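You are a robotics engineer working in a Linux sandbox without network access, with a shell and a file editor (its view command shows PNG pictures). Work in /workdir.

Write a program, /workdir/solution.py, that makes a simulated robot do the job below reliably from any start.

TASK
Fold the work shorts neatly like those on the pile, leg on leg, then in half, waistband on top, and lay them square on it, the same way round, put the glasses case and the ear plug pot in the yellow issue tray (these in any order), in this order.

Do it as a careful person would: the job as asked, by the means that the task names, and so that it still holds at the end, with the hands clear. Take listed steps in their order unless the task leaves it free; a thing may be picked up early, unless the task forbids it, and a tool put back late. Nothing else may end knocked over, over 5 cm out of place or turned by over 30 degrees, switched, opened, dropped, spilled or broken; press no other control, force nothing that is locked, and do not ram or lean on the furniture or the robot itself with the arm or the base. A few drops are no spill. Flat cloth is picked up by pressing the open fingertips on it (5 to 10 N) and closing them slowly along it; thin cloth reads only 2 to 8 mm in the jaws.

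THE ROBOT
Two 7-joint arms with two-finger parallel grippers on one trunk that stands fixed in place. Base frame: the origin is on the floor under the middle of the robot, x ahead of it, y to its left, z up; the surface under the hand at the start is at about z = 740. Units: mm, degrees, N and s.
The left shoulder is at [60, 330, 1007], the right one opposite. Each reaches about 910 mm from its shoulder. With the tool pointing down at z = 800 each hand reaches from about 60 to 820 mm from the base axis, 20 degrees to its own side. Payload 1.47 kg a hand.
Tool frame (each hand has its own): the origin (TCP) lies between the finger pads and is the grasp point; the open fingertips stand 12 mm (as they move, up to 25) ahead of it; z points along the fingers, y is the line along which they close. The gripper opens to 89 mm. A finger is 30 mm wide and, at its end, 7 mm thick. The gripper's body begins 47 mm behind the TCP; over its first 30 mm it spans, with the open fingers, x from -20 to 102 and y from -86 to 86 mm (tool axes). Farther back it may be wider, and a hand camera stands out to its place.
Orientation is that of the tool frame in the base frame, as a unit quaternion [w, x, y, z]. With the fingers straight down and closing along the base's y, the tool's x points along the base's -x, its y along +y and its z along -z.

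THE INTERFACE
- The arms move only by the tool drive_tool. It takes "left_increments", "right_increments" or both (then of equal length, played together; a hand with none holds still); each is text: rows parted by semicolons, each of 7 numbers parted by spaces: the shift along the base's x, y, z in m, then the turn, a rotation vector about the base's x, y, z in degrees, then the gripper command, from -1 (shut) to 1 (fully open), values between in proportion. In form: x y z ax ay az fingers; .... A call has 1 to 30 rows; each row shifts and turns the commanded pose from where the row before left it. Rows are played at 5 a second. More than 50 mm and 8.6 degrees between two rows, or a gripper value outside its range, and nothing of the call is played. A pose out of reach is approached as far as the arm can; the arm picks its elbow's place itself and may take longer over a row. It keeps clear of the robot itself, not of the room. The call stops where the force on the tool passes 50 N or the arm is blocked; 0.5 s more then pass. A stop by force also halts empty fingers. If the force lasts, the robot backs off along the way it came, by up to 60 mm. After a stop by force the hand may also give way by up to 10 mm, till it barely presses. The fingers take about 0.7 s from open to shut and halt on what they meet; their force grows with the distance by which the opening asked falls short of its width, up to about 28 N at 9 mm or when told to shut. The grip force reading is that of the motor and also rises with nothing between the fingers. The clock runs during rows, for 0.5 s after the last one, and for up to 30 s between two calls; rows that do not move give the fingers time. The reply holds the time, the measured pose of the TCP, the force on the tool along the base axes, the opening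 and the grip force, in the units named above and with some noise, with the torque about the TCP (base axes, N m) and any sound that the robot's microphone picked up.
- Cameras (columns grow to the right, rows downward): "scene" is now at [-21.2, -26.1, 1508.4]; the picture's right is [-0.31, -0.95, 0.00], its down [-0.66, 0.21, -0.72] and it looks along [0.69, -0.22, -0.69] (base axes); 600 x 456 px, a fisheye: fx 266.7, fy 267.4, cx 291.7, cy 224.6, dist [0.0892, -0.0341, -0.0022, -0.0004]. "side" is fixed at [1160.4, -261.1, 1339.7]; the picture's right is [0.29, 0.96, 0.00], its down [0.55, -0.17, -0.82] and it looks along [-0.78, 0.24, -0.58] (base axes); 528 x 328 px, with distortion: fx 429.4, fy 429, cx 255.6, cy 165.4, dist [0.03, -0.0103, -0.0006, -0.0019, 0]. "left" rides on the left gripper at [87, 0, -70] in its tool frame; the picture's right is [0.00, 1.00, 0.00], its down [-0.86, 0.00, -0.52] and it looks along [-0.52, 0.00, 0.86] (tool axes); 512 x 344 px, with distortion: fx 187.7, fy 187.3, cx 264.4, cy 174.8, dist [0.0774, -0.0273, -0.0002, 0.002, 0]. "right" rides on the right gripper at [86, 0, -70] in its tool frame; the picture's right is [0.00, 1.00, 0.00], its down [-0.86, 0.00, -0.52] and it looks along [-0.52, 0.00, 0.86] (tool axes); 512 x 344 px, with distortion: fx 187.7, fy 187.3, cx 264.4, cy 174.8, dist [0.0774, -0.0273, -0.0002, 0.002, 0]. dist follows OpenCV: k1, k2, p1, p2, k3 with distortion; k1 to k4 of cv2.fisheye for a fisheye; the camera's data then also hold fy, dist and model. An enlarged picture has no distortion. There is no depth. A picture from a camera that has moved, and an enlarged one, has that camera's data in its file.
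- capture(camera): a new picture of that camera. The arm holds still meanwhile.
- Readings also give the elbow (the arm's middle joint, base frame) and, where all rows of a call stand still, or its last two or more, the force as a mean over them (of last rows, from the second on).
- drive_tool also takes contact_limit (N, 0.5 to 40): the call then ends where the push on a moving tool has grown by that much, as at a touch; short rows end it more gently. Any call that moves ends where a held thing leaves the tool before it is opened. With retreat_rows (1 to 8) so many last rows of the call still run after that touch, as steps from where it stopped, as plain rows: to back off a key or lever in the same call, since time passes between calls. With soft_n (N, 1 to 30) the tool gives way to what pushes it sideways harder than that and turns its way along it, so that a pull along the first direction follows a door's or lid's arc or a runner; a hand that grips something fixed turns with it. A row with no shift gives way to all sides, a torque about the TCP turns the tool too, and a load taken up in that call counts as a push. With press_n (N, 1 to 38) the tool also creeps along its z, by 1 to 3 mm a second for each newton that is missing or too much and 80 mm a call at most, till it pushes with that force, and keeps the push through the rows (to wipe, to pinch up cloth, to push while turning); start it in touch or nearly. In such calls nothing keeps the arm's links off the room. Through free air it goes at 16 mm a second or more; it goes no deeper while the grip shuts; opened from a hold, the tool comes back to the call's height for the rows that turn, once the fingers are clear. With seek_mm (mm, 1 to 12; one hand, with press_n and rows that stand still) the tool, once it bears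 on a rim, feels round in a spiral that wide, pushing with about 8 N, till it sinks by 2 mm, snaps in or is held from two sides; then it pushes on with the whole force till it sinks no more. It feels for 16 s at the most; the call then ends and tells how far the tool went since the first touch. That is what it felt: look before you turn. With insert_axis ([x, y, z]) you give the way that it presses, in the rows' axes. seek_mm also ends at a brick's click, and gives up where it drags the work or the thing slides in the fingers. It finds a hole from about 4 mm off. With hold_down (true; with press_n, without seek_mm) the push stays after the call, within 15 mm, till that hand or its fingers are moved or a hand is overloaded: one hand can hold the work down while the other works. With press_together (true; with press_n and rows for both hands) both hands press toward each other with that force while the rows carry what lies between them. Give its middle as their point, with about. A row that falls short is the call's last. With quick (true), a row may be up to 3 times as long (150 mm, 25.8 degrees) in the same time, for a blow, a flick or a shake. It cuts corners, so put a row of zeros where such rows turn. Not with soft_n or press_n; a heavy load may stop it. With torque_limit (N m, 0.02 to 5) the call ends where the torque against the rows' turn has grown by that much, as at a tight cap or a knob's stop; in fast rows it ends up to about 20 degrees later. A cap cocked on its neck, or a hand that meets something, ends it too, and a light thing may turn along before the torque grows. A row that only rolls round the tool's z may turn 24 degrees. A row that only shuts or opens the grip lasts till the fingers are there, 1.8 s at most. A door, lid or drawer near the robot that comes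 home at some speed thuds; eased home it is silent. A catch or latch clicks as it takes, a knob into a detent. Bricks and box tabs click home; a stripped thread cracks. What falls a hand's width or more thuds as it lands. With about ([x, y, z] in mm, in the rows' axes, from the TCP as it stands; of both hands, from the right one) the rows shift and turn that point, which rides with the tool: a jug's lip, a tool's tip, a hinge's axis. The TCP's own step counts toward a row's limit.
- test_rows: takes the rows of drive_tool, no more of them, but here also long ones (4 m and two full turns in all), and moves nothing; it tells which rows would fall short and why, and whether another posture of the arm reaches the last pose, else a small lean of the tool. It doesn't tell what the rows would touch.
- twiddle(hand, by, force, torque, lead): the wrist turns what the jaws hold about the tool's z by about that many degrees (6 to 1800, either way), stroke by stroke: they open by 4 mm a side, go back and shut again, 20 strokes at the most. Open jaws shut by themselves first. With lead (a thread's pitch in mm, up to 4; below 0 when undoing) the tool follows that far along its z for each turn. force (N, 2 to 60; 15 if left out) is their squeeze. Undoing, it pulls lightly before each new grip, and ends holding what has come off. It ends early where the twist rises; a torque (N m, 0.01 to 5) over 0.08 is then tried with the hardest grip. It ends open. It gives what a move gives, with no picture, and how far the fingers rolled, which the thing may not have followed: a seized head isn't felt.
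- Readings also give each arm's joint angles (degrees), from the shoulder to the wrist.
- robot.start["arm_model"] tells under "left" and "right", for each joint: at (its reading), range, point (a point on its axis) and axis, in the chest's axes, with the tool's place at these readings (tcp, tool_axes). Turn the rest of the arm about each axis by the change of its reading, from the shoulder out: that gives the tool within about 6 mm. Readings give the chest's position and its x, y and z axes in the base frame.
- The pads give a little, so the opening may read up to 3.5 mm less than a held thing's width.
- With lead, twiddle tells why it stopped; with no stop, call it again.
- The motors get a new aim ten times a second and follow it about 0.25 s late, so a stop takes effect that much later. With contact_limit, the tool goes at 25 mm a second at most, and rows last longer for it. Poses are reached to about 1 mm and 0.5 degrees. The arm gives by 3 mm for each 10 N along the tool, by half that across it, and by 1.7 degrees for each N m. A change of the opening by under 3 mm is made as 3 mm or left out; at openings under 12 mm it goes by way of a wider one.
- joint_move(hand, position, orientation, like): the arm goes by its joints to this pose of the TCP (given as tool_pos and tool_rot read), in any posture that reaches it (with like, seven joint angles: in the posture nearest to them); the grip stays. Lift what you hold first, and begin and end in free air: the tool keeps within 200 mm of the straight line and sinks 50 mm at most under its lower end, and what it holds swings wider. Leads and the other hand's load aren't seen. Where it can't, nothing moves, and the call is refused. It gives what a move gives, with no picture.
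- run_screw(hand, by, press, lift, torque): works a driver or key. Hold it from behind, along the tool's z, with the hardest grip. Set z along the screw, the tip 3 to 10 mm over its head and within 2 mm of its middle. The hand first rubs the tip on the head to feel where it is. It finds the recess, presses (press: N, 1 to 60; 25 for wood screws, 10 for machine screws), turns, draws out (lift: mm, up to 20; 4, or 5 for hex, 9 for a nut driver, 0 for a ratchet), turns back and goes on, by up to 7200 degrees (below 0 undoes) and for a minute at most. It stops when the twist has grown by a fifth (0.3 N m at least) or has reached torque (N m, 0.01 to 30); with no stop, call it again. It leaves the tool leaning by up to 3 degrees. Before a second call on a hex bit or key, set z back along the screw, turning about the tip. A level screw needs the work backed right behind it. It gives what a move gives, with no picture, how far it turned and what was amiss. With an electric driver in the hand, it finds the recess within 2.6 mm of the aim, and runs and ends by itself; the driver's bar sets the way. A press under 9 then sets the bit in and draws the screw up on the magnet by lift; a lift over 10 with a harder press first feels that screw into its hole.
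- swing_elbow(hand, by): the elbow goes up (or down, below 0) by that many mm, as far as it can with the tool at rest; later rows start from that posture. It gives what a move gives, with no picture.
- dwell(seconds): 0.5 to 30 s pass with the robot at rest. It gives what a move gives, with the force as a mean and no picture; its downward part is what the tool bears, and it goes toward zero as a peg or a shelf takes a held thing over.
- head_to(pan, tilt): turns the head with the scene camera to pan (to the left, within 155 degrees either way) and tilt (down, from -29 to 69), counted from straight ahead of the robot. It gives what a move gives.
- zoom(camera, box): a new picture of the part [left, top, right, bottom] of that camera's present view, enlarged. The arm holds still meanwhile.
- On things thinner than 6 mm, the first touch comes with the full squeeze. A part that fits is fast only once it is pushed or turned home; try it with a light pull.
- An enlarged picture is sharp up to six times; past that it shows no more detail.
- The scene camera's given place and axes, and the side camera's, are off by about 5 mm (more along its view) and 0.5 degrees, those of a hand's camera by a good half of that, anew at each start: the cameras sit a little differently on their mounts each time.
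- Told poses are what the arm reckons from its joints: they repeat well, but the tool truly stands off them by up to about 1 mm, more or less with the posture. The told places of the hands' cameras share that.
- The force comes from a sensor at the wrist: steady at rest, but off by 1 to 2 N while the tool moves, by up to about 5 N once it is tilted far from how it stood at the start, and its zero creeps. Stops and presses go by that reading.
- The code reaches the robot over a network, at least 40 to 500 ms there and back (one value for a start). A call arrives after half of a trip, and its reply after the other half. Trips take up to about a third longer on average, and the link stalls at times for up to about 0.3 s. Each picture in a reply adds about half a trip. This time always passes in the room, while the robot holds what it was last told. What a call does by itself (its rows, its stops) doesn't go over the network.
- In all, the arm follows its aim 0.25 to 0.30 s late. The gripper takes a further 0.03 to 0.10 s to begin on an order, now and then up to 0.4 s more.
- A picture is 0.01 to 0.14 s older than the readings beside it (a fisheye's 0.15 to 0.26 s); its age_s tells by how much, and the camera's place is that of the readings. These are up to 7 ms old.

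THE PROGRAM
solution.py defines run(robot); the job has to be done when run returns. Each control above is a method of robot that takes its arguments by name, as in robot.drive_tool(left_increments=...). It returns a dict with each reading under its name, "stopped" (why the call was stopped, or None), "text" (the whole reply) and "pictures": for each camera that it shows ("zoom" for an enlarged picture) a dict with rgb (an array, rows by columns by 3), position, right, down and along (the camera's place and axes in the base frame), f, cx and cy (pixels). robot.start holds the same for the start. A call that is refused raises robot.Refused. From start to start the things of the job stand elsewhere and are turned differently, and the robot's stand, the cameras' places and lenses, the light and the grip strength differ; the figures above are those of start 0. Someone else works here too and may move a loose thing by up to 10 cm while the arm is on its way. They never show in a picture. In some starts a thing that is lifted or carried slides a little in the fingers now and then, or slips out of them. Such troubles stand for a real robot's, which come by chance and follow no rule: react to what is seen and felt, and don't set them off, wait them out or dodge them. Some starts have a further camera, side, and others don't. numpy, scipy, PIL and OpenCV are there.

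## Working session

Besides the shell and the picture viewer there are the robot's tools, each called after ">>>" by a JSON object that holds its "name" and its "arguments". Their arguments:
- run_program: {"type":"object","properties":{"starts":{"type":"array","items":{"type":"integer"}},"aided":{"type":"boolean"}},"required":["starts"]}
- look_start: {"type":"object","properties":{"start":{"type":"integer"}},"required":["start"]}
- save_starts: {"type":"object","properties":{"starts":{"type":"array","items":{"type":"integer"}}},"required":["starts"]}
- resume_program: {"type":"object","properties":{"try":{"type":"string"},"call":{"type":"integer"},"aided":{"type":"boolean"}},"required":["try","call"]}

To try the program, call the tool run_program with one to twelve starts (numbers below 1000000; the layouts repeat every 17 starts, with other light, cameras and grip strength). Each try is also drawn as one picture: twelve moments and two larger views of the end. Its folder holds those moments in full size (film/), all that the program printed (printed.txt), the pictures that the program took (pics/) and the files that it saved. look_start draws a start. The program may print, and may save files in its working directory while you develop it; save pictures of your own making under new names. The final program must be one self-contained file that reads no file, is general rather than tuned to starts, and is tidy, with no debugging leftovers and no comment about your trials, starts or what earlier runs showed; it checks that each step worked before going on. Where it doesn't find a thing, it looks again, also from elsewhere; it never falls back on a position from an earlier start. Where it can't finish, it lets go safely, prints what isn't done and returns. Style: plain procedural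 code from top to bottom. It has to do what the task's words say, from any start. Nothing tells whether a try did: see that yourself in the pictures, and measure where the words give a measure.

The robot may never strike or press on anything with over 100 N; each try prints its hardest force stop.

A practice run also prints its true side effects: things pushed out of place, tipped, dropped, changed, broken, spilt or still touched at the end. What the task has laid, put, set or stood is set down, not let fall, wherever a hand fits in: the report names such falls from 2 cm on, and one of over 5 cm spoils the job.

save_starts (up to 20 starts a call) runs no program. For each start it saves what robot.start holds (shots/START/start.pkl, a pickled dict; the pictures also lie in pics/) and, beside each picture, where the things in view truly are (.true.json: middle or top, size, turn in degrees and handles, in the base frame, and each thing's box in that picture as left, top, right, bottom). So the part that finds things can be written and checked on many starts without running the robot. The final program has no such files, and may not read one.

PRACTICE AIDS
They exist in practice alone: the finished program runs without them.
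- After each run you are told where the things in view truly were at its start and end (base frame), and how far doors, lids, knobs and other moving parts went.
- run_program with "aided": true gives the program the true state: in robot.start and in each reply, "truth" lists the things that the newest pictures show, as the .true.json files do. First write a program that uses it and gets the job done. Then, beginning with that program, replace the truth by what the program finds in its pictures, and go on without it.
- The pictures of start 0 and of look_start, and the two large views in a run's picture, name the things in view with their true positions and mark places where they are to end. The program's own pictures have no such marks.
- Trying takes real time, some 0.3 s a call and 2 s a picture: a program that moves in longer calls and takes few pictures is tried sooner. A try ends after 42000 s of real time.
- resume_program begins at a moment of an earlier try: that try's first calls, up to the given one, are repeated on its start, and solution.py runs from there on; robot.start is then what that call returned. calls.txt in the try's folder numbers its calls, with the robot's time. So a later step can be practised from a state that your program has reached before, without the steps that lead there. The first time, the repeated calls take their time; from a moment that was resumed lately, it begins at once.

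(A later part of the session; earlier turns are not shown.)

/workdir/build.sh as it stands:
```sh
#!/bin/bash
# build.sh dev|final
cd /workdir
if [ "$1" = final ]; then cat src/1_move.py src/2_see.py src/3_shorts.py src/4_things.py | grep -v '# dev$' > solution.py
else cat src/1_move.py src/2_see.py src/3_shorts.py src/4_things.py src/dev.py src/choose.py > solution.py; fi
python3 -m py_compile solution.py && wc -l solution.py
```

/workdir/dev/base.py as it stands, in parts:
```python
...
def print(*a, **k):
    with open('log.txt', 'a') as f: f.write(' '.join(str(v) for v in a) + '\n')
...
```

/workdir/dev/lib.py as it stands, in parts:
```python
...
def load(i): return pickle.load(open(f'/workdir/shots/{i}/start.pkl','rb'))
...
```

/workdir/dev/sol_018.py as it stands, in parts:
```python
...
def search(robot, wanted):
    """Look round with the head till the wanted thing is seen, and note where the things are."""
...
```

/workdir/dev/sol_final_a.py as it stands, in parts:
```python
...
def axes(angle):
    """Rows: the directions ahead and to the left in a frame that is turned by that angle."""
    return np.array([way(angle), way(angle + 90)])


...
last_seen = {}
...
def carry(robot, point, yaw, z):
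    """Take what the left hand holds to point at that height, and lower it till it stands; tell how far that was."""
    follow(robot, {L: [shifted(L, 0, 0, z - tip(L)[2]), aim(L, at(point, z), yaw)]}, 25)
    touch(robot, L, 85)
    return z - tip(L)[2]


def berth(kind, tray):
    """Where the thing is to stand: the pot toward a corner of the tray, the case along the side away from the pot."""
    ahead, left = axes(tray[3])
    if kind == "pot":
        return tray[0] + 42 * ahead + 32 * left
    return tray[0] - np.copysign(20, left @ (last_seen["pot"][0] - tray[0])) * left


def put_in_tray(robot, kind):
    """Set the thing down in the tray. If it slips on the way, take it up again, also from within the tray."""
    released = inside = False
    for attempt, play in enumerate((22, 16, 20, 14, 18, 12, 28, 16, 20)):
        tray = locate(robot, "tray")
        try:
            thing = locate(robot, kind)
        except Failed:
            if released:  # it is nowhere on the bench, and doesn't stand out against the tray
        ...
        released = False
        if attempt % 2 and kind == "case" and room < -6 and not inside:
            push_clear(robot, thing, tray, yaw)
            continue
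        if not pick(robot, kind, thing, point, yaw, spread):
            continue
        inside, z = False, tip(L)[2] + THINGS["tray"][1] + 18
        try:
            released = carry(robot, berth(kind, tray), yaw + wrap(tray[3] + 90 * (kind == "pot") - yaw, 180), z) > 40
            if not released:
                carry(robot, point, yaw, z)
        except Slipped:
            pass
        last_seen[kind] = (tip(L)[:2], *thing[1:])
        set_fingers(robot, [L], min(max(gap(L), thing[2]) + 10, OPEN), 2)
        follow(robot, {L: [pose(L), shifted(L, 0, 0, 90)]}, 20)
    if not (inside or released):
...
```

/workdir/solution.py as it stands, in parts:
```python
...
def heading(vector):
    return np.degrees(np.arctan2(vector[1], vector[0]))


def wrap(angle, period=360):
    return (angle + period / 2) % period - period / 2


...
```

View /workdir/runs/023_start103/film.png

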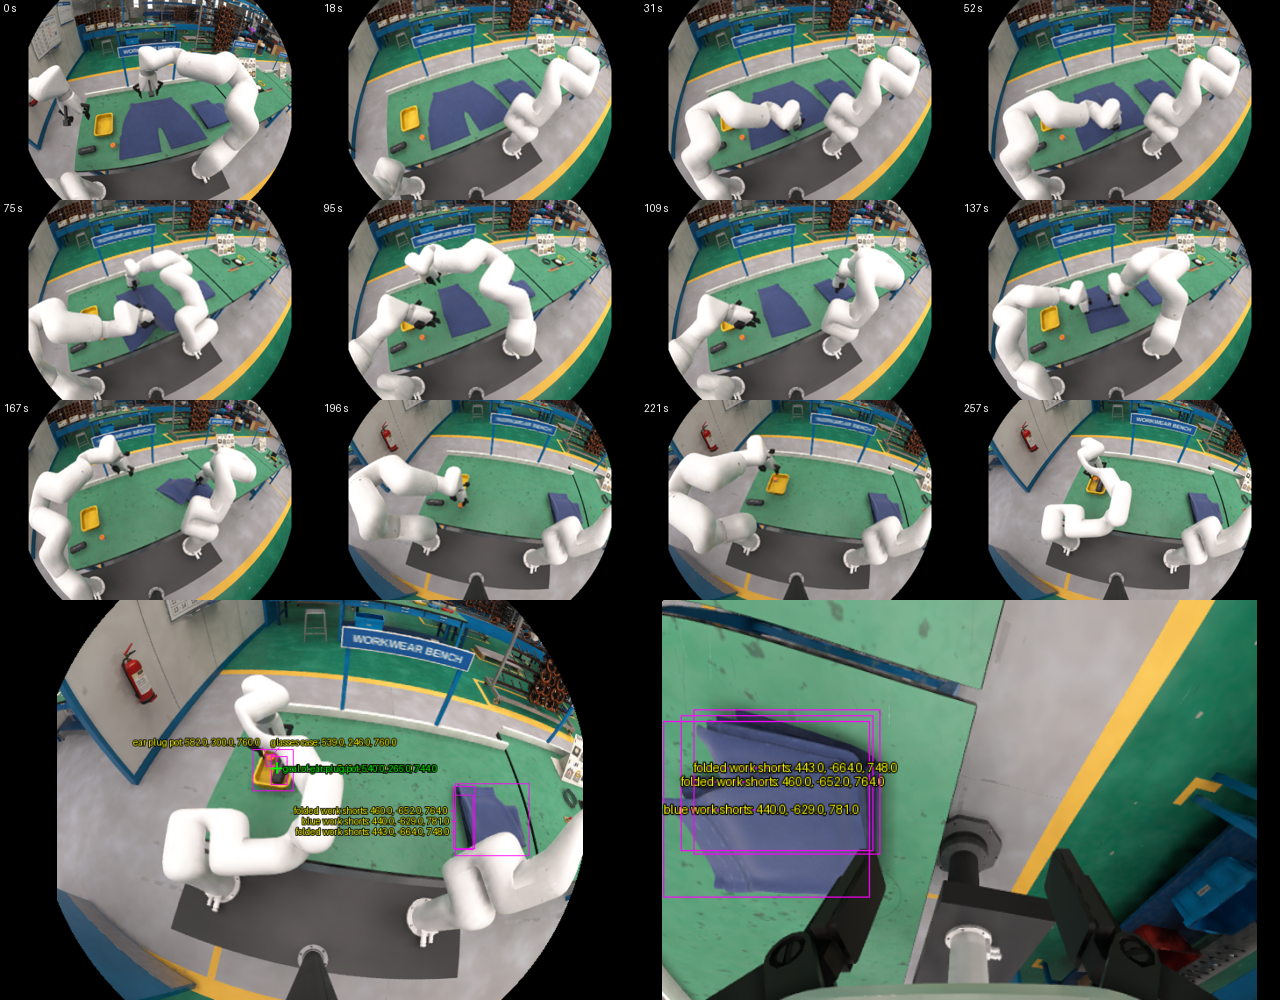

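View /workdir/pics/f023.png

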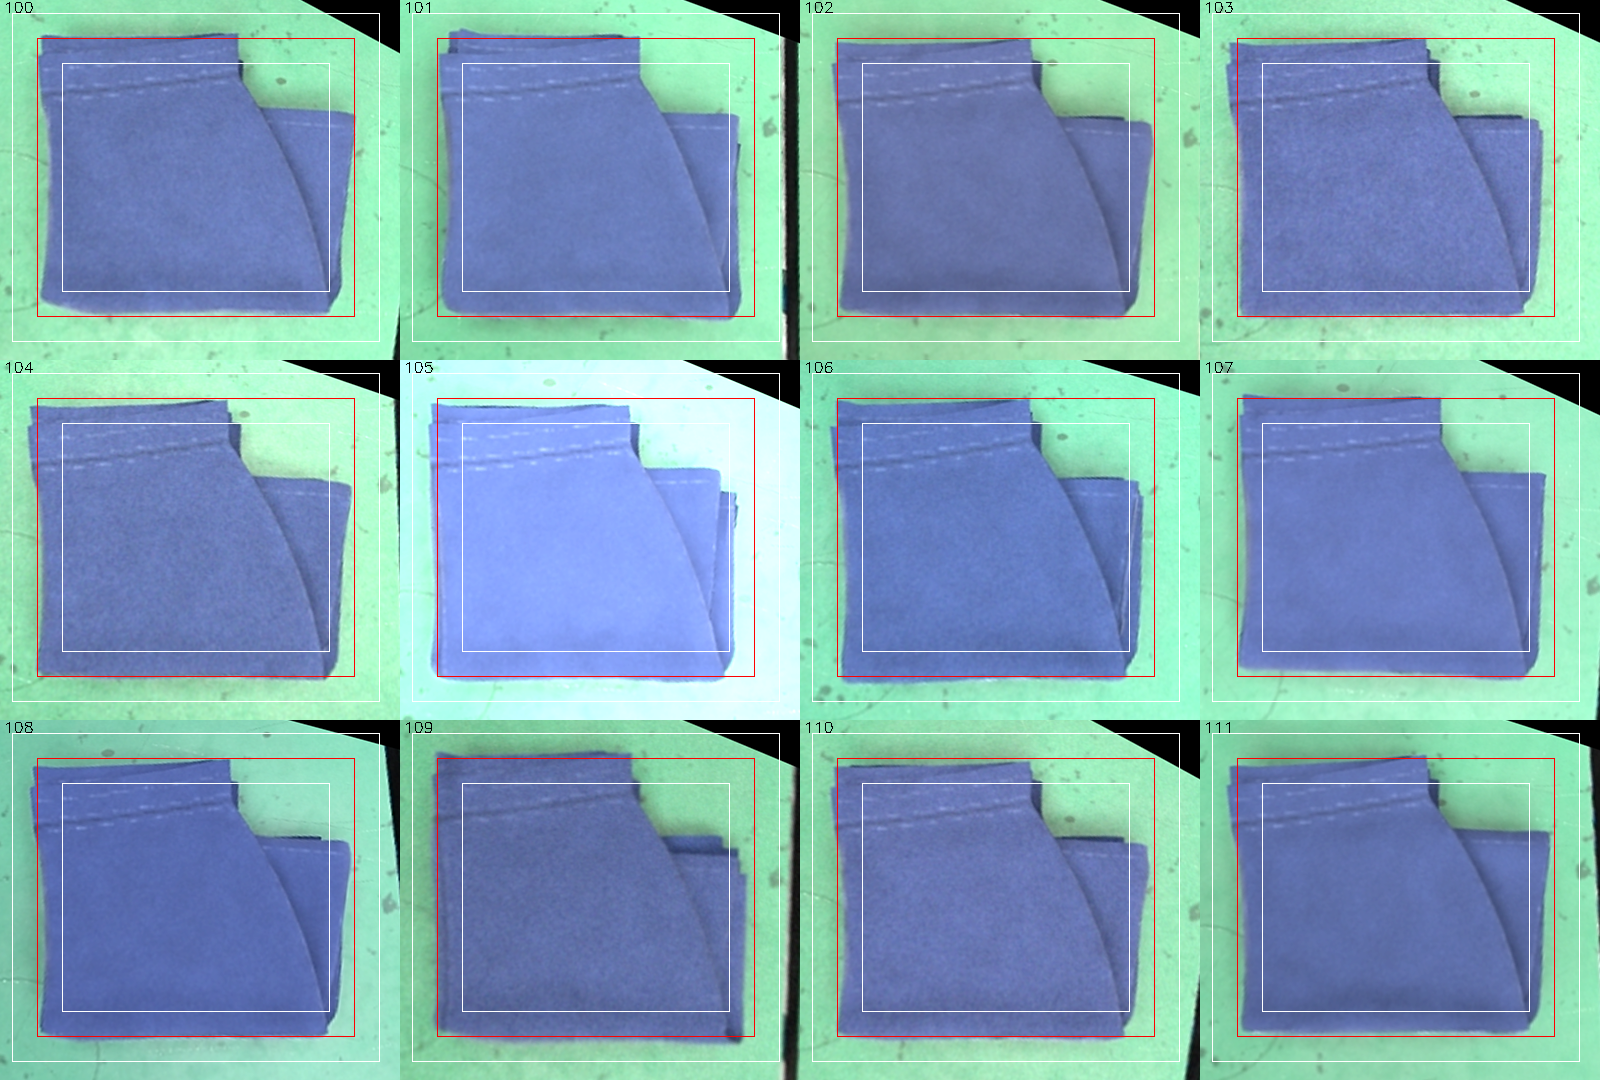

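View /workdir/pics/f024.png

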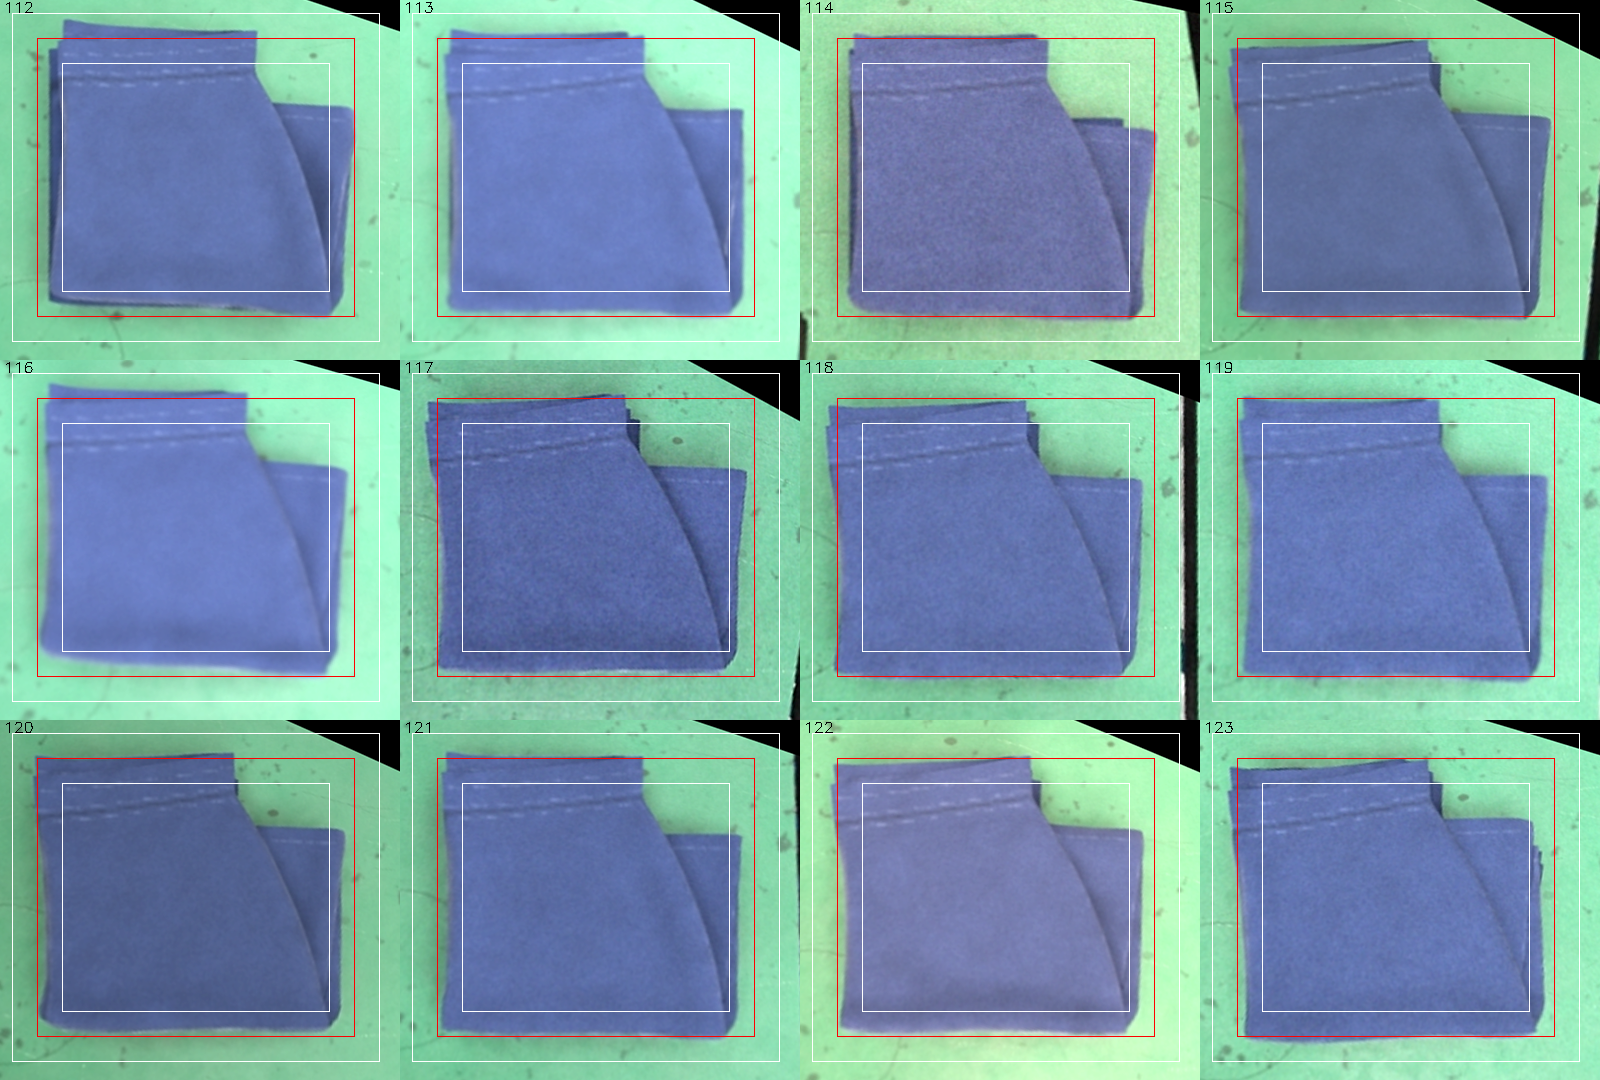

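```bash
cd /workdir && cat dev/corners.py; cat dev/piles.py; cat dev/sz.py; cat dev/td.py; cat src/dev.py; cat src/choose.py; ls runs/024_start112; python3 - <<'E'
import json,glob
f=sorted(glob.glob('/workdir/shots/1/pics/*.true.json'))
print(f)
for t in json.load(open(f[-1])) if f else []: print(t)
E
```

```text
import numpy as np
D={100:((540,-757,-82),(524,-742),(623,-907),(610,-892),(685,-776),(686,-766),(655,-583)),
101:((469,-743,-90),(454,-722),(530,-890),(513,-888),(608,-787),(613,-771),(615,-607)),
102:((580,-823,-90),(562,-804),(631,-980),(626,-974),(716,-855),(719,-847),(712,-661)),
103:((460,-652,-86),(440,-629),(526,-793),(517,-799),(598,-672),(600,-660),(580,-480)),
104:((520,-724,-92),(503,-702),(567,-883),(559,-879),(656,-759),(659,-749),(656,-564)),
105:((554,-798,-88),(533,-771),(626,-925),(604,-940),(688,-829),(689,-806),(676,-637)),
107:((564,-814,-86),(547,-795),(636,-958),(617,-960),(704,-847),(705,-830),(692,-654)),
108:((504,-871,-96),(487,-852),(540,-1034),(535,-1028),(636,-920),(639,-908),(649,-725)),
109:((547,-837,-88),(525,-813),(590,-981),(576,-991),(692,-867),(693,-842),(680,-681)),
110:((511,-715,-82),(487,-697),(580,-860),(574,-853),(647,-729),(648,-717),(615,-537)),
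111:((457,-777,-93),(442,-756),(512,-935),(499,-932),(594,-814),(595,-802),(593,-620))}
for s,(p,*q) in D.items():
    a=np.radians(p[2]+90); M=np.array([[np.cos(a),np.sin(a)],[-np.sin(a),np.cos(a)]]); q=np.rint((np.array(q)-p[:2])@M.T).astype(int)
    print(s,'mid',q[0],'hems',q[1],q[2],'waist',q[3],q[4],'neck',q[5],'| right %+d left %+d far %+d width %+d'%(-min(q[1,1],q[2,1])-158.5,q[5,1]-158.5,max(q[3:,0])-139,q[5,1]-min(q[1,1],q[2,1])-317))
PILE.update({11:(533,-859,-85),13:(577,-823,-85),14:(478,-853,-95)})
import sys,os; sys.path.insert(0,'/workdir/dev')
from reg import *
def one(d):
    run=os.path.basename(d).replace('_start','_'); out=[]
    fs=sorted(glob.glob(d+'/pics/*.png'))
    if '/018' in d or '/017' in d: fs=fs[max(i for i,f in enumerate(fs) if f.endswith('right.png'))+1:]
    sc=[i for i,f in enumerate(fs) if f.endswith('scene.png') and '/000_' not in f]
    if not sc: return ''
    i=sc[1] if len(sc)>1 and sc[1]==sc[0]+1 else sc[0]
    s=run
    for f in fs[i:i+2]:
        name=os.path.basename(f)[:-4]; p=pic(run,name)
        if name.endswith('left'): tips(p)
        s+=' | '+name[4]
        for g in GAINS:
            t=new['read_thing'](vary(p,g),'tray'); s+=' -' if t is None else ' %dx%d'%t[1:3]
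    return s
with Pool(2) as P: print('\n'.join(x for x in P.map(one,sorted(glob.glob('/workdir/runs/01[78]_*')+glob.glob('/workdir/runs/020_*'))) if x))
"""top-down views: td.py  run_start:pic:z:cx:cy:angle ... (far is up, left is left); uses the camera shifts in log"""
import sys,re,glob,cv2,numpy as np
sys.path.insert(0,'/workdir/dev'); from lib import loadpic
ns={}; exec(open('/workdir/src/1_move.py').read()+open('/workdir/src/2_see.py').read(),ns)
def pic(run,name):
    r,s=run.split('_'); d=f'/workdir/runs/{r}_start{s}'
    p=loadpic(f'{d}/pics/{name}.png'); h=name.split('_')[1]
    m=re.search(r'# camera %s \[(.*)\]'%h,open(d+'/log.txt').read())
    if m:
        e=np.array(m.group(1).split(),float); A=np.array([[0,1,0],[-.856,0,-.516],[-.516,0,.856]])
        M=np.array([p['right'],p['down'],p['along']]); p['position']=p['position']+M.T@(A@e)
    return p
def top(p,z,c,a,box=(40,-330,40,-340),k=1.25):
    u,v=np.meshgrid(np.arange(box[0],box[1],-1/k),np.arange(box[2],box[3],-1/k),indexing='ij')
    P=np.array(c)+np.dstack([u,v])@ns['axes'](a)
    x,y=ns['project'](p,np.dstack([P,np.full(u.shape,z)]))
    im=cv2.convertScaleAbs(cv2.remap(np.ascontiguousarray(p['rgb'][...,::-1]),x,y,cv2.INTER_CUBIC),alpha=1.4)
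    return im,lambda uu,vv:(int((box[2]-vv)*k),int((box[0]-uu)*k))
if __name__=='__main__':
    ims=[]
    for a in sys.argv[2:]:
        run,name,z,cx,cy,ang=a.split(':'); 
        im,px=top(pic(run,name),float(z),(float(cx),float(cy)),float(ang),*([(40,-520,40,-340)] if sys.argv[1]=='long' else []))
        cv2.rectangle(im,px(0,0),px(-264,-293),(0,255,255),1); cv2.rectangle(im,px(7,7.5),px(-271,-309.5),(0,0,255),1)
        cv2.putText(im,run+' '+name,(3,16),0,.5,(0,0,0),1); ims.append(im)
    while len(ims)%4: ims.append(ims[0]*0)
    cv2.imwrite('/workdir/pics/a.png',np.vstack([np.hstack(ims[i:i+4]) for i in range(0,len(ims),4)]))

# ================================================================ dev wrapper
import traceback
np.set_printoptions(precision=1, suppress=True, linewidth=200)
V = {}
_D = {}
def _f(v):
    if isinstance(v, (tuple, list)): return "(" + " ".join(_f(a) for a in v) + ")"
    if isinstance(v, (float, np.floating)): return "%.1f" % v
    return str(v)
def note(*a):
    with open("log.txt", "a") as f: f.write("# " + " ".join(_f(v) for v in a) + "\n")
def peek(*cams):
    for c in cams:
        try: _D["robot"].capture(camera=c)
        except _D["robot"].Refused: pass
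class Proxy:
    def __init__(s, r): _D.update({a["name"]: a for a in r.start.get("truth") or []}); s.r = r; s.start = r.start; s.Refused = r.Refused; s.n = 0; s.last = ""
    def __getattr__(s, name):
        def call(**kw):
            import sys
            who = [f.name for f in traceback.extract_stack()[-7:-1] if f.name not in ("drive", "<lambda>", "run", "_run", "<module>")]
            try: r = getattr(s.r, name)(**kw)
            except s.Refused as e:
                note("REFUSED", name, e); raise
            s.n += 1
            hs = [h for h in (L, R) if (h + "_increments" in kw or kw.get("hand") == h) and h + "_tool_rot" in r]
            t = "%3d %6.1f %s %s" % (s.n, r.get("t", 0), "/".join(who[-2:]), kw.get("camera", ""))
            for h in hs:
                w, x, y, z = r[h + "_tool_rot"]; Q = Rotation.from_quat([x, y, z, w]); zz = Q.apply([0, 0, 1])
                t += " | %s %s ln%d F%s g%.1f j%s" % (h[0].upper(), np.rint(r[h + "_tool_pos"] + 25 * zz).astype(int).tolist(), np.degrees(np.arccos(np.clip(-zz[2], -1, 1))), np.rint(r[h + "_contact_force"]).astype(int).tolist(), r[h + "_finger_gap"], np.rint(r[h + "_joint angles"]).astype(int).tolist())
            if r.get("stopped") and "contact_limit" not in kw: t += " STOP " + r["stopped"][:110]
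            t = t.replace(", ", ",")
            for a in r.get("truth") or []:
                _D[a["name"]] = a
                if V.get("things") and a["name"] in ("ear plug pot", "glasses case", "issue tray"):
                    o = ("%s y%s t%s" % (a["centre"], a["yaw"], a["tilt"])).replace(".0", "").replace(", ", ",")
                    if o != _D.get("o" + a["name"]): t += " <%s %s>" % (a["name"].split()[-1], o); _D["o" + a["name"]] = o
                if a["name"] == "blue work shorts" and not V.get("things"):
                    o = ("      own %s neck %s c %s top %s" % (a["own_corners"], a["neck"], a["centre"], a["top_z"])).replace(".0", "").replace(", ", ",")
                    if o != s.last: t += "\n" + o; s.last = o
            with open("log.txt", "a") as f: f.write(t + "\n")
            return r
        return call
_run = run
def run(robot):
    _D["robot"] = p = Proxy(robot)
    try: _run(p)
    except Exception:
        note(traceback.format_exc()); raise
LAYOUTS = {(519, 112): 0, (352, 194): 1, (429, 270): 2, (426, 120): 3, (526, 147): 4, (439, 43): 5, (331, 26): 6, (376, 256): 7, (409, 211): 8, (335, 98): 9, (473, 209): 10, (311, 57): 11, (389, 11): 12, (351, 86): 13, (286, 70): 14, (360, 150): 15, (352, 221): 16}
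def layout():
    p = _D["ear plug pot"]["centre"][:2]
    return min(LAYOUTS.items(), key=lambda kv: np.hypot(*(np.array(kv[0]) - p)))[1]
def choose(robot, steps): return steps
calls.txt
film
film.png
pics
printed.txt
solution.py
['/workdir/shots/1/pics/000_left.true.json', '/workdir/shots/1/pics/000_right.true.json', '/workdir/shots/1/pics/000_scene.true.json', '/workdir/shots/1/pics/000_side.true.json']
time_s
things
```

```bash
cd /workdir && ls shots | tr '\n' ' '; echo; python3 - <<'E'
import json,glob,numpy as np,runpy
ns=runpy.run_path('solution.py'); wrap=ns['wrap']; heading=ns['heading']; S=ns['SHOULDER']['left'][:2]
seen=set()
for d in sorted(glob.glob('shots/*'),key=lambda s:int(s.split('/')[1])):
    k=int(d.split('/')[1])%17
    if k in seen: continue
    T={}
    for f in glob.glob(d+'/pics/*.true.json'):
        for t in json.load(open(f))['things']: T[t['name']]=t
    try: c,p,t=T['glasses case'],T['ear plug pot'],T['issue tray']
    except KeyError: continue
    seen.add(k)
    def thing(a):
        s=a['size'][:2]; return np.array(a['centre'][:2]),max(s),min(s),wrap(a['yaw']+90*(s[1]>s[0]),180)
    tray,case,pot=thing(t),thing(c),thing(p)
    ns['last_seen'].update(tray=tray,case=case,pot=pot)
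    out='%2d tray %s dir %+3.0f az %+3.0f'%(k,tray[0],tray[3],heading(tray[0]-S))
    for kind,th in(('pot',pot),('case',case)):
        _,_,yaw=ns['best_grip'](kind,th,tray,min(th[2],50)+22)
        lie=tray[3]+90*(kind=='pot'); old=yaw+wrap(lie-yaw,180); half=(yaw+180)/2; new=half+wrap(lie-half,180)
        out+=' | %s pick %3.0f old %3.0f new %3.0f'%(kind,yaw,old,new)+' *'*bool(abs(old-new)>1)
    print(out)
E
python3 - <<'E'
import pickle
st=pickle.load(open('/workdir/shots/0/start.pkl','rb'));print(st['arm_model']['left']['range'])
E
```

```text
0 1 10 11 12 13 14 15 16 2 3 4 5 6 7 8 9 
 0 tray [690. 115.] dir  +0 az -19 | pot pick 155 old  90 new  90 | case pick 215 old 180 new 180
 1 tray [540. 265.] dir  +0 az  -8 | pot pick 155 old  90 new  90 | case pick 277 old 360 new 180 *
 2 tray [640. 215.] dir  +0 az -11 | pot pick 171 old  90 new  90 | case pick 154 old 180 new 180
 3 tray [590. 115.] dir  +0 az -22 | pot pick 150 old  90 new  90 | case pick  85 old   0 new 180 *
 4 tray [690. 165.] dir  +0 az -15 | pot pick 179 old  90 new  90 | case pick  85 old   0 new 180 *
 5 tray [590. 115.] dir  +0 az -22 | pot pick 143 old  90 new  90 | case pick 117 old 180 new 180
 6 tray [540.  65.] dir  +0 az -29 | pot pick 142 old  90 new  90 | case pick 144 old 180 new 180
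 7 tray [640. 115.] dir  +0 az -20 | pot pick 167 old  90 new  90 | case pick 163 old 180 new 180
 9 tray [540. 165.] dir  +0 az -19 | pot pick 140 old  90 new  90 | case pick 232 old 180 new 180
10 tray [690. 115.] dir  +0 az -19 | pot pick 174 old  90 new  90 | case pick  88 old   0 new 180 *
11 tray [590.  65.] dir  +0 az -27 | pot pick 133 old  90 new  90 | case pick  70 old   0 new 180 *
12 tray [690.  65.] dir  +0 az -23 | pot pick 136 old  90 new  90 | case pick 236 old 180 new 180
13 tray [640. 115.] dir  +0 az -20 | pot pick 140 old  90 new  90 | case pick  85 old   0 new 180 *
14 tray [540.  65.] dir  +0 az -29 | pot pick 131 old  90 new  90 | case pick  89 old   0 new 180 *
15 tray [640. 165.] dir  +0 az -16 | pot pick 149 old  90 new  90 | case pick 261 old 180 new 180
16 tray [590. 215.] dir  +0 az -12 | pot pick 160 old  90 new  90 | case pick  90 old   0 new 180 *
[[-175.0, 175.0], [-116.0, 118.0], [-175.0, 175.0], [-3.0, 181.0], [-175.0, 175.0], [-95.0, 178.0], [-175.0, 175.0]]
```

```bash
cd /workdir && python3 - <<'E'
p='src/4_things.py'; s=open(p).read()
old=s[s.index('def berth(kind, tray):'):s.index('def put_in_tray')]
new='''def berth(kind, tray, yaw):
    """Where the thing, gripped at that yaw, is to stand, and a yaw for it there that is well within the wrist's range.

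    The pot goes toward a corner of the tray, the case along the side away from the pot.
    """
    ahead, left = axes(tray[3])
    halfway = (yaw + 180) / 2
    yaw = halfway + wrap(tray[3] + 90 * (kind == "pot") - halfway, 180)
    if kind == "pot":
        return tray[0] + 42 * ahead + 32 * left, yaw
    return tray[0] - np.copysign(20, left @ (last_seen["pot"][0] - tray[0])) * left, yaw


'''
s=s.replace(old,new)
a='carry(robot, berth(kind, tray), yaw + wrap(tray[3] + 90 * (kind == "pot") - yaw, 180), z) > 40'
assert a in s
s=s.replace(a,'carry(robot, *berth(kind, tray, yaw), z) > 40')
if not s.startswith('\n\n'): s='\n\n'+s.lstrip('\n')
open(p,'w').write(s)
E
./build.sh final; diff dev/sol_final_a.py solution.py; awk 'length>120' solution.py; cp solution.py dev/sol_b0.py; cp dev/sol_final_a.py solution.py
```

```text
855 solution.py
663a664,665
> 
> 
776,777c778,782
< def berth(kind, tray):
<     """Where the thing is to stand: the pot toward a corner of the tray, the case along the side away from the pot."""
---
> def berth(kind, tray, yaw):
>     """Where the thing, gripped at that yaw, is to stand, and a yaw for it there that is well within the wrist's range.
> 
>     The pot goes toward a corner of the tray, the case along the side away from the pot.
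>     """
778a784,785
>     halfway = (yaw + 180) / 2
>     yaw = halfway + wrap(tray[3] + 90 * (kind == "pot") - halfway, 180)
780,781c787,788
<         return tray[0] + 42 * ahead + 32 * left
<     return tray[0] - np.copysign(20, left @ (last_seen["pot"][0] - tray[0])) * left
---
>         return tray[0] + 42 * ahead + 32 * left, yaw
>     return tray[0] - np.copysign(20, left @ (last_seen["pot"][0] - tray[0])) * left, yaw
808c815
<             released = carry(robot, berth(kind, tray), yaw + wrap(tray[3] + 90 * (kind == "pot") - yaw, 180), z) > 40
---
>             released = carry(robot, *berth(kind, tray, yaw), z) > 40
```

```bash
cd /workdir && ls runs/*/log.txt | cut -d/ -f2 | tr '\n' ' '; echo; grep -hE "pick|carry" runs/018_start28/log.txt | cut -c1-200 | head -40; cat dev/choose_drops.py
```

```text
006_start1 006_start12 006_start14 007_start1 008_start12 008_start14 009_start1 009_start12 009_start14 009_start2 010_start0 010_start1 010_start11 010_start12 010_start15 010_start16 010_start3 010_start4 010_start6 010_start7 010_start8 010_start9 011_start10 011_start11 011_start12 011_start6 012_start1 012_start12 012_start13 012_start5 012_start6 013_start1 013_start12 013_start13 013_start5 013_start6 013_start8 014_start1 014_start12 014_start6 014_start8 015_start0 015_start1 015_start11 015_start12 015_start13 015_start15 015_start16 015_start2 015_start4 015_start6 015_start8 015_start9 016_start1 016_start11 016_start12 016_start13 016_start2 016_start4 016_start6 016_start8 017_start17 017_start20 017_start22 017_start23 017_start24 017_start26 017_start27 017_start28 017_start29 017_start31 017_start32 017_start33 018_start20 018_start23 018_start26 018_start28 018_start33 018_start35 018_start36 018_start38 018_start42 018_start46 018_start47 018_start48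 019_start28 019_start35 019_start51 019_start53 019_start54 019_start55 019_start56 019_start58 019_start59 019_start60 020_start51 020_start53 020_start54 020_start55 020_start56 020_start58 020_start59 020_start60 020_start63 020_start67 021_start50 021_start51 021_start54 021_start55 021_start59 021_start63 021_start67 022_start26 022_start50 022_start55 022_start58 022_start59 022_start60 022_start63 022_start67 
 84  179.4 pick/follow  | L [310,57,816] ln0 F[0,0,0] g88.4 j[-9,-11,57,147,15,41,-12]
 85    0.0 pick/snap left
 86  181.0 pick/follow  | L [310,59,787] ln0 F[0,0,0] g61.0 j[-12,-5,60,149,8,34,-6]
 87  183.6 pick/touch  | L [309,58,743] ln0 F[0,0,0] g61.0 j[-12,10,56,150,-20,26,15]
 88  190.5 pick/set_fingers  | L [309,59,743] ln0 F[0,0,0] g36.6 j[-12,10,57,150,-20,26,15]
116  228.3 pick/follow  | L [422,75,815] ln0 F[0,0,0] g88.8 j[2,7,33,133,-7,42,-71]
117    0.0 pick/snap left
118  229.6 pick/follow  | L [421,77,788] ln0 F[0,0,0] g74.0 j[2,11,32,134,-9,37,-70]
119  232.2 pick/touch  | L [422,77,743] ln0 F[0,0,0] g74.0 j[3,18,31,135,-18,30,-64]
120  233.9 pick/set_fingers  | L [421,77,743] ln0 F[0,0,0] g48.5 j[3,18,31,135,-18,30,-64]
_carry = carry
def carry(robot, point, yaw, z):
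    kind = "pot" if gap(L) < 42 else "case"
    f = V.get("drop " + kind)
    if f is not None:
        del V["drop " + kind]
        tray = last_seen["tray"]; a = tip(L)[:2]
        ts = np.linspace(0, 1, 200); P = a + ts[:, None] * (point - a)
        k = np.argmin(abs(outside(P, tray) - f)) if f > -99 else 199
        y0 = 180 + heading(pose(L)[1].apply([1, 0, 0])); y0 = yaw + wrap(y0 - yaw)
        tcp, turn = pose(L)
        follow(robot, {L: [(tcp + [0, 0, z - tip(L)[2]], turn), aim(L, at(P[k], z), y0 + ts[k] * (yaw - y0))]}, 25)
        w = opening[L]; set_fingers(robot, [L], gap(L) + 10); robot.dwell(seconds=1)
        note("DROPPED", kind, f)
        raise Slipped("test")
    return _carry(robot, point, yaw, z)
def choose(robot, steps):
    V["things"] = 1
    travel(robot, L, PARK[L]); keep(robot.head_to(pan=10, tilt=58)); snap(robot, "scene")
    V.update({0: {"drop pot": -15, "drop case": -60}, 2: {"drop pot": -30}, 3: {"drop pot": -20}, 4: {"drop pot": -45, "drop case": -100}, 5: {"drop case": 40}, 7: {"drop case": -35},
              8: {"drop case": 0}, 9: {"drop pot": -100, "drop case": -50}, 16: {"drop case": -5}, 12: {"drop pot": 12, "drop case": -20}}.get(layout(), {}))
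    return [("park", lambda: travel(robot, R, PARK[R]))] + steps[1:]
```

```bash
cd /workdir && python3 - <<'E'
import glob,re
for f in sorted(glob.glob('runs/01[789]_*/log.txt')+glob.glob('runs/02*/log.txt')):
    z0=None; out=[]; top=None
    for l in open(f):
        m=re.search(r'^\s*\d+\s+[\d.]+ (\S+)\s+\| L \[(-?\d+),(-?\d+),(\d+)\].* g([\d.]+) j',l)
        if not m: continue
        who,z,g=m.group(1),int(m.group(4)),float(m.group(5))
        if who=='pick/set_fingers': z0=z; g0=g
        elif z0 and who.endswith('/touch') and not who.startswith('pick') and 30<g<55:
            out.append('%s%+d'%('p' if g0<42 else 'c',z-z0)); z0=None
        if 'left the tool' in l: out.append('SLIP(%s z%d)'%(who,z))
    print(f.split('/')[1],*out)
E
grep -h -B3 -A4 "left the tool" runs/018_start28/log.txt | cut -c1-260 | head -40
```

```text
017_start17 SLIP(fold_shorts/take_hem z749) p+4 c+4
017_start20 SLIP(fold_shorts/take_hem z748)
017_start22 SLIP(fold_shorts/take_hem z749) p+4 c+13
017_start23 SLIP(fold_shorts/take_hem z750)
017_start24 SLIP(fold_shorts/take_hem z748) p+4 c+4
017_start26 SLIP(fold_shorts/take_hem z750)
017_start27 SLIP(fold_shorts/take_hem z751) p+4 c+4
017_start28 SLIP(fold_shorts/take_hem z752)
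017_start29 p+4 c+4
017_start31 SLIP(fold_shorts/take_hem z749) p+3 c+4
017_start32 SLIP(fold_shorts/take_hem z749) p+4 c+4
017_start33 SLIP(fold_shorts/take_hem z750) p+2
018_start20 SLIP(fold_shorts/take_hem z748) p+3 c+4
018_start23 SLIP(fold_shorts/take_hem z749) p+4 c+4
018_start26 SLIP(fold_shorts/take_hem z749) p+4 c+3
018_start28 SLIP(fold_shorts/take_hem z751) p+5 SLIP(put_in_tray/follow z801) c+32
018_start33 SLIP(fold_shorts/take_hem z750) p+4 c+4
018_start35 SLIP(fold_shorts/take_hem z750) SLIP(put_in_tray/follow z800) p+3 c+7
018_start36 SLIP(fold_shorts/take_hem z749) p+3 c+4
018_start38 SLIP(fold_shorts/take_hem z749) p+4 c+4
018_start42 SLIP(fold_shorts/take_hem z749) p+4 c+4
018_start46 p+5 c+3
018_start47 SLIP(fold_shorts/take_hem z748) p+4 c+4
018_start48 SLIP(fold_shorts/take_hem z749) p+5 c+4
019_start28
019_start35
019_start51 SLIP(pick/set_fingers z745)
019_start53
019_start54
019_start55
019_start56
019_start58
019_start59
019_start60
020_start51
020_start53
020_start54
020_start55
020_start56
020_start58
020_start59
020_start60
020_start63
020_start67
021_start50
021_start51
021_start54
021_start55
021_start59
021_start63
021_start67
022_start26
022_start50
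022_start55 SLIP(follow/move z802)
022_start58
022_start59
022_start60
022_start63
022_start67
 17   33.4 pinch/set_fingers  | L [330,-356,745] ln13 F[1,1,8] g25.2 j[73,70,-1,42,-14,64,78]
      own [[283,-72,744],[285,-641,744],[772,-555,745],[770,-159,750]] neck [779,-355,742] c [533,-356,742] top 757
 18   34.2 fold_shorts/take_hem  | L [328,-355,746] ln12 F[1,0,1] g24.4 j[73,69,0,42,-13,65,77]
 19   35.4 fold_shorts/take_hem  | L [328,-355,751] ln12 F[0,0,0] g24.4 j[73,69,0,42,-13,65,77] STOP stopped in row 1 (left hand): the held thing left the tool; the commanded pose is now the measured one
      own [[283,-72,744],[285,-641,744],[772,-555,745],[770,-159,750]] neck [779,-355,742] c [534,-356,742] top 757
 20   37.0 pinch/follow  | L [329,-355,754] ln12 F[0,0,0] g82.5 j[73,68,0,43,-13,65,77]
 21   38.9 pinch/touch  | L [329,-354,736] ln12 F[0,0,1] g82.9 j[73,70,0,43,-13,64,77]
 22   39.8 pinch/set_fingers  | L [329,-355,735] ln12 F[0,1,4] g83.2 j[73,70,0,42,-13,64,77]
--
118  229.6 pick/follow  | L [421,77,788] ln0 F[0,0,0] g74.0 j[2,11,32,134,-9,37,-70]
119  232.2 pick/touch  | L [422,77,743] ln0 F[0,0,0] g74.0 j[3,18,31,135,-18,30,-64]
120  233.9 pick/set_fingers  | L [421,77,743] ln0 F[0,0,0] g48.5 j[3,18,31,135,-18,30,-64]
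121  237.2 put_in_tray/follow  | L [588,48,801] ln0 F[0,0,0] g40.0 j[-2,40,37,94,-28,56,-135] STOP stopped in row 12 (left hand): the held thing left the tool; the commanded pose is now the measured one
122    0.0 put_in_tray/peek left
123  238.2 put_in_tray/follow  | L [588,48,786] ln0 F[0,0,0] g40.0 j[-1,41,36,94,-29,55,-134]
124  239.7 set_down/touch  | L [588,47,775] ln0 F[0,0,0] g40.0 j[-1,42,36,94,-29,54,-134]
125  240.8 set_down/set_fingers  | L [588,49,775] ln0 F[0,0,0] g50.0 j[-1,42,36,94,-29,54,-134]
```

```bash
cd /workdir && ./build.sh final && cmp solution.py dev/sol_b0.py && python3 dev/mock.py 2>&1 | tail -5
```

```text
855 solution.py
Done: the shorts lie folded on the pile, and the pot and the case are in the tray.
```

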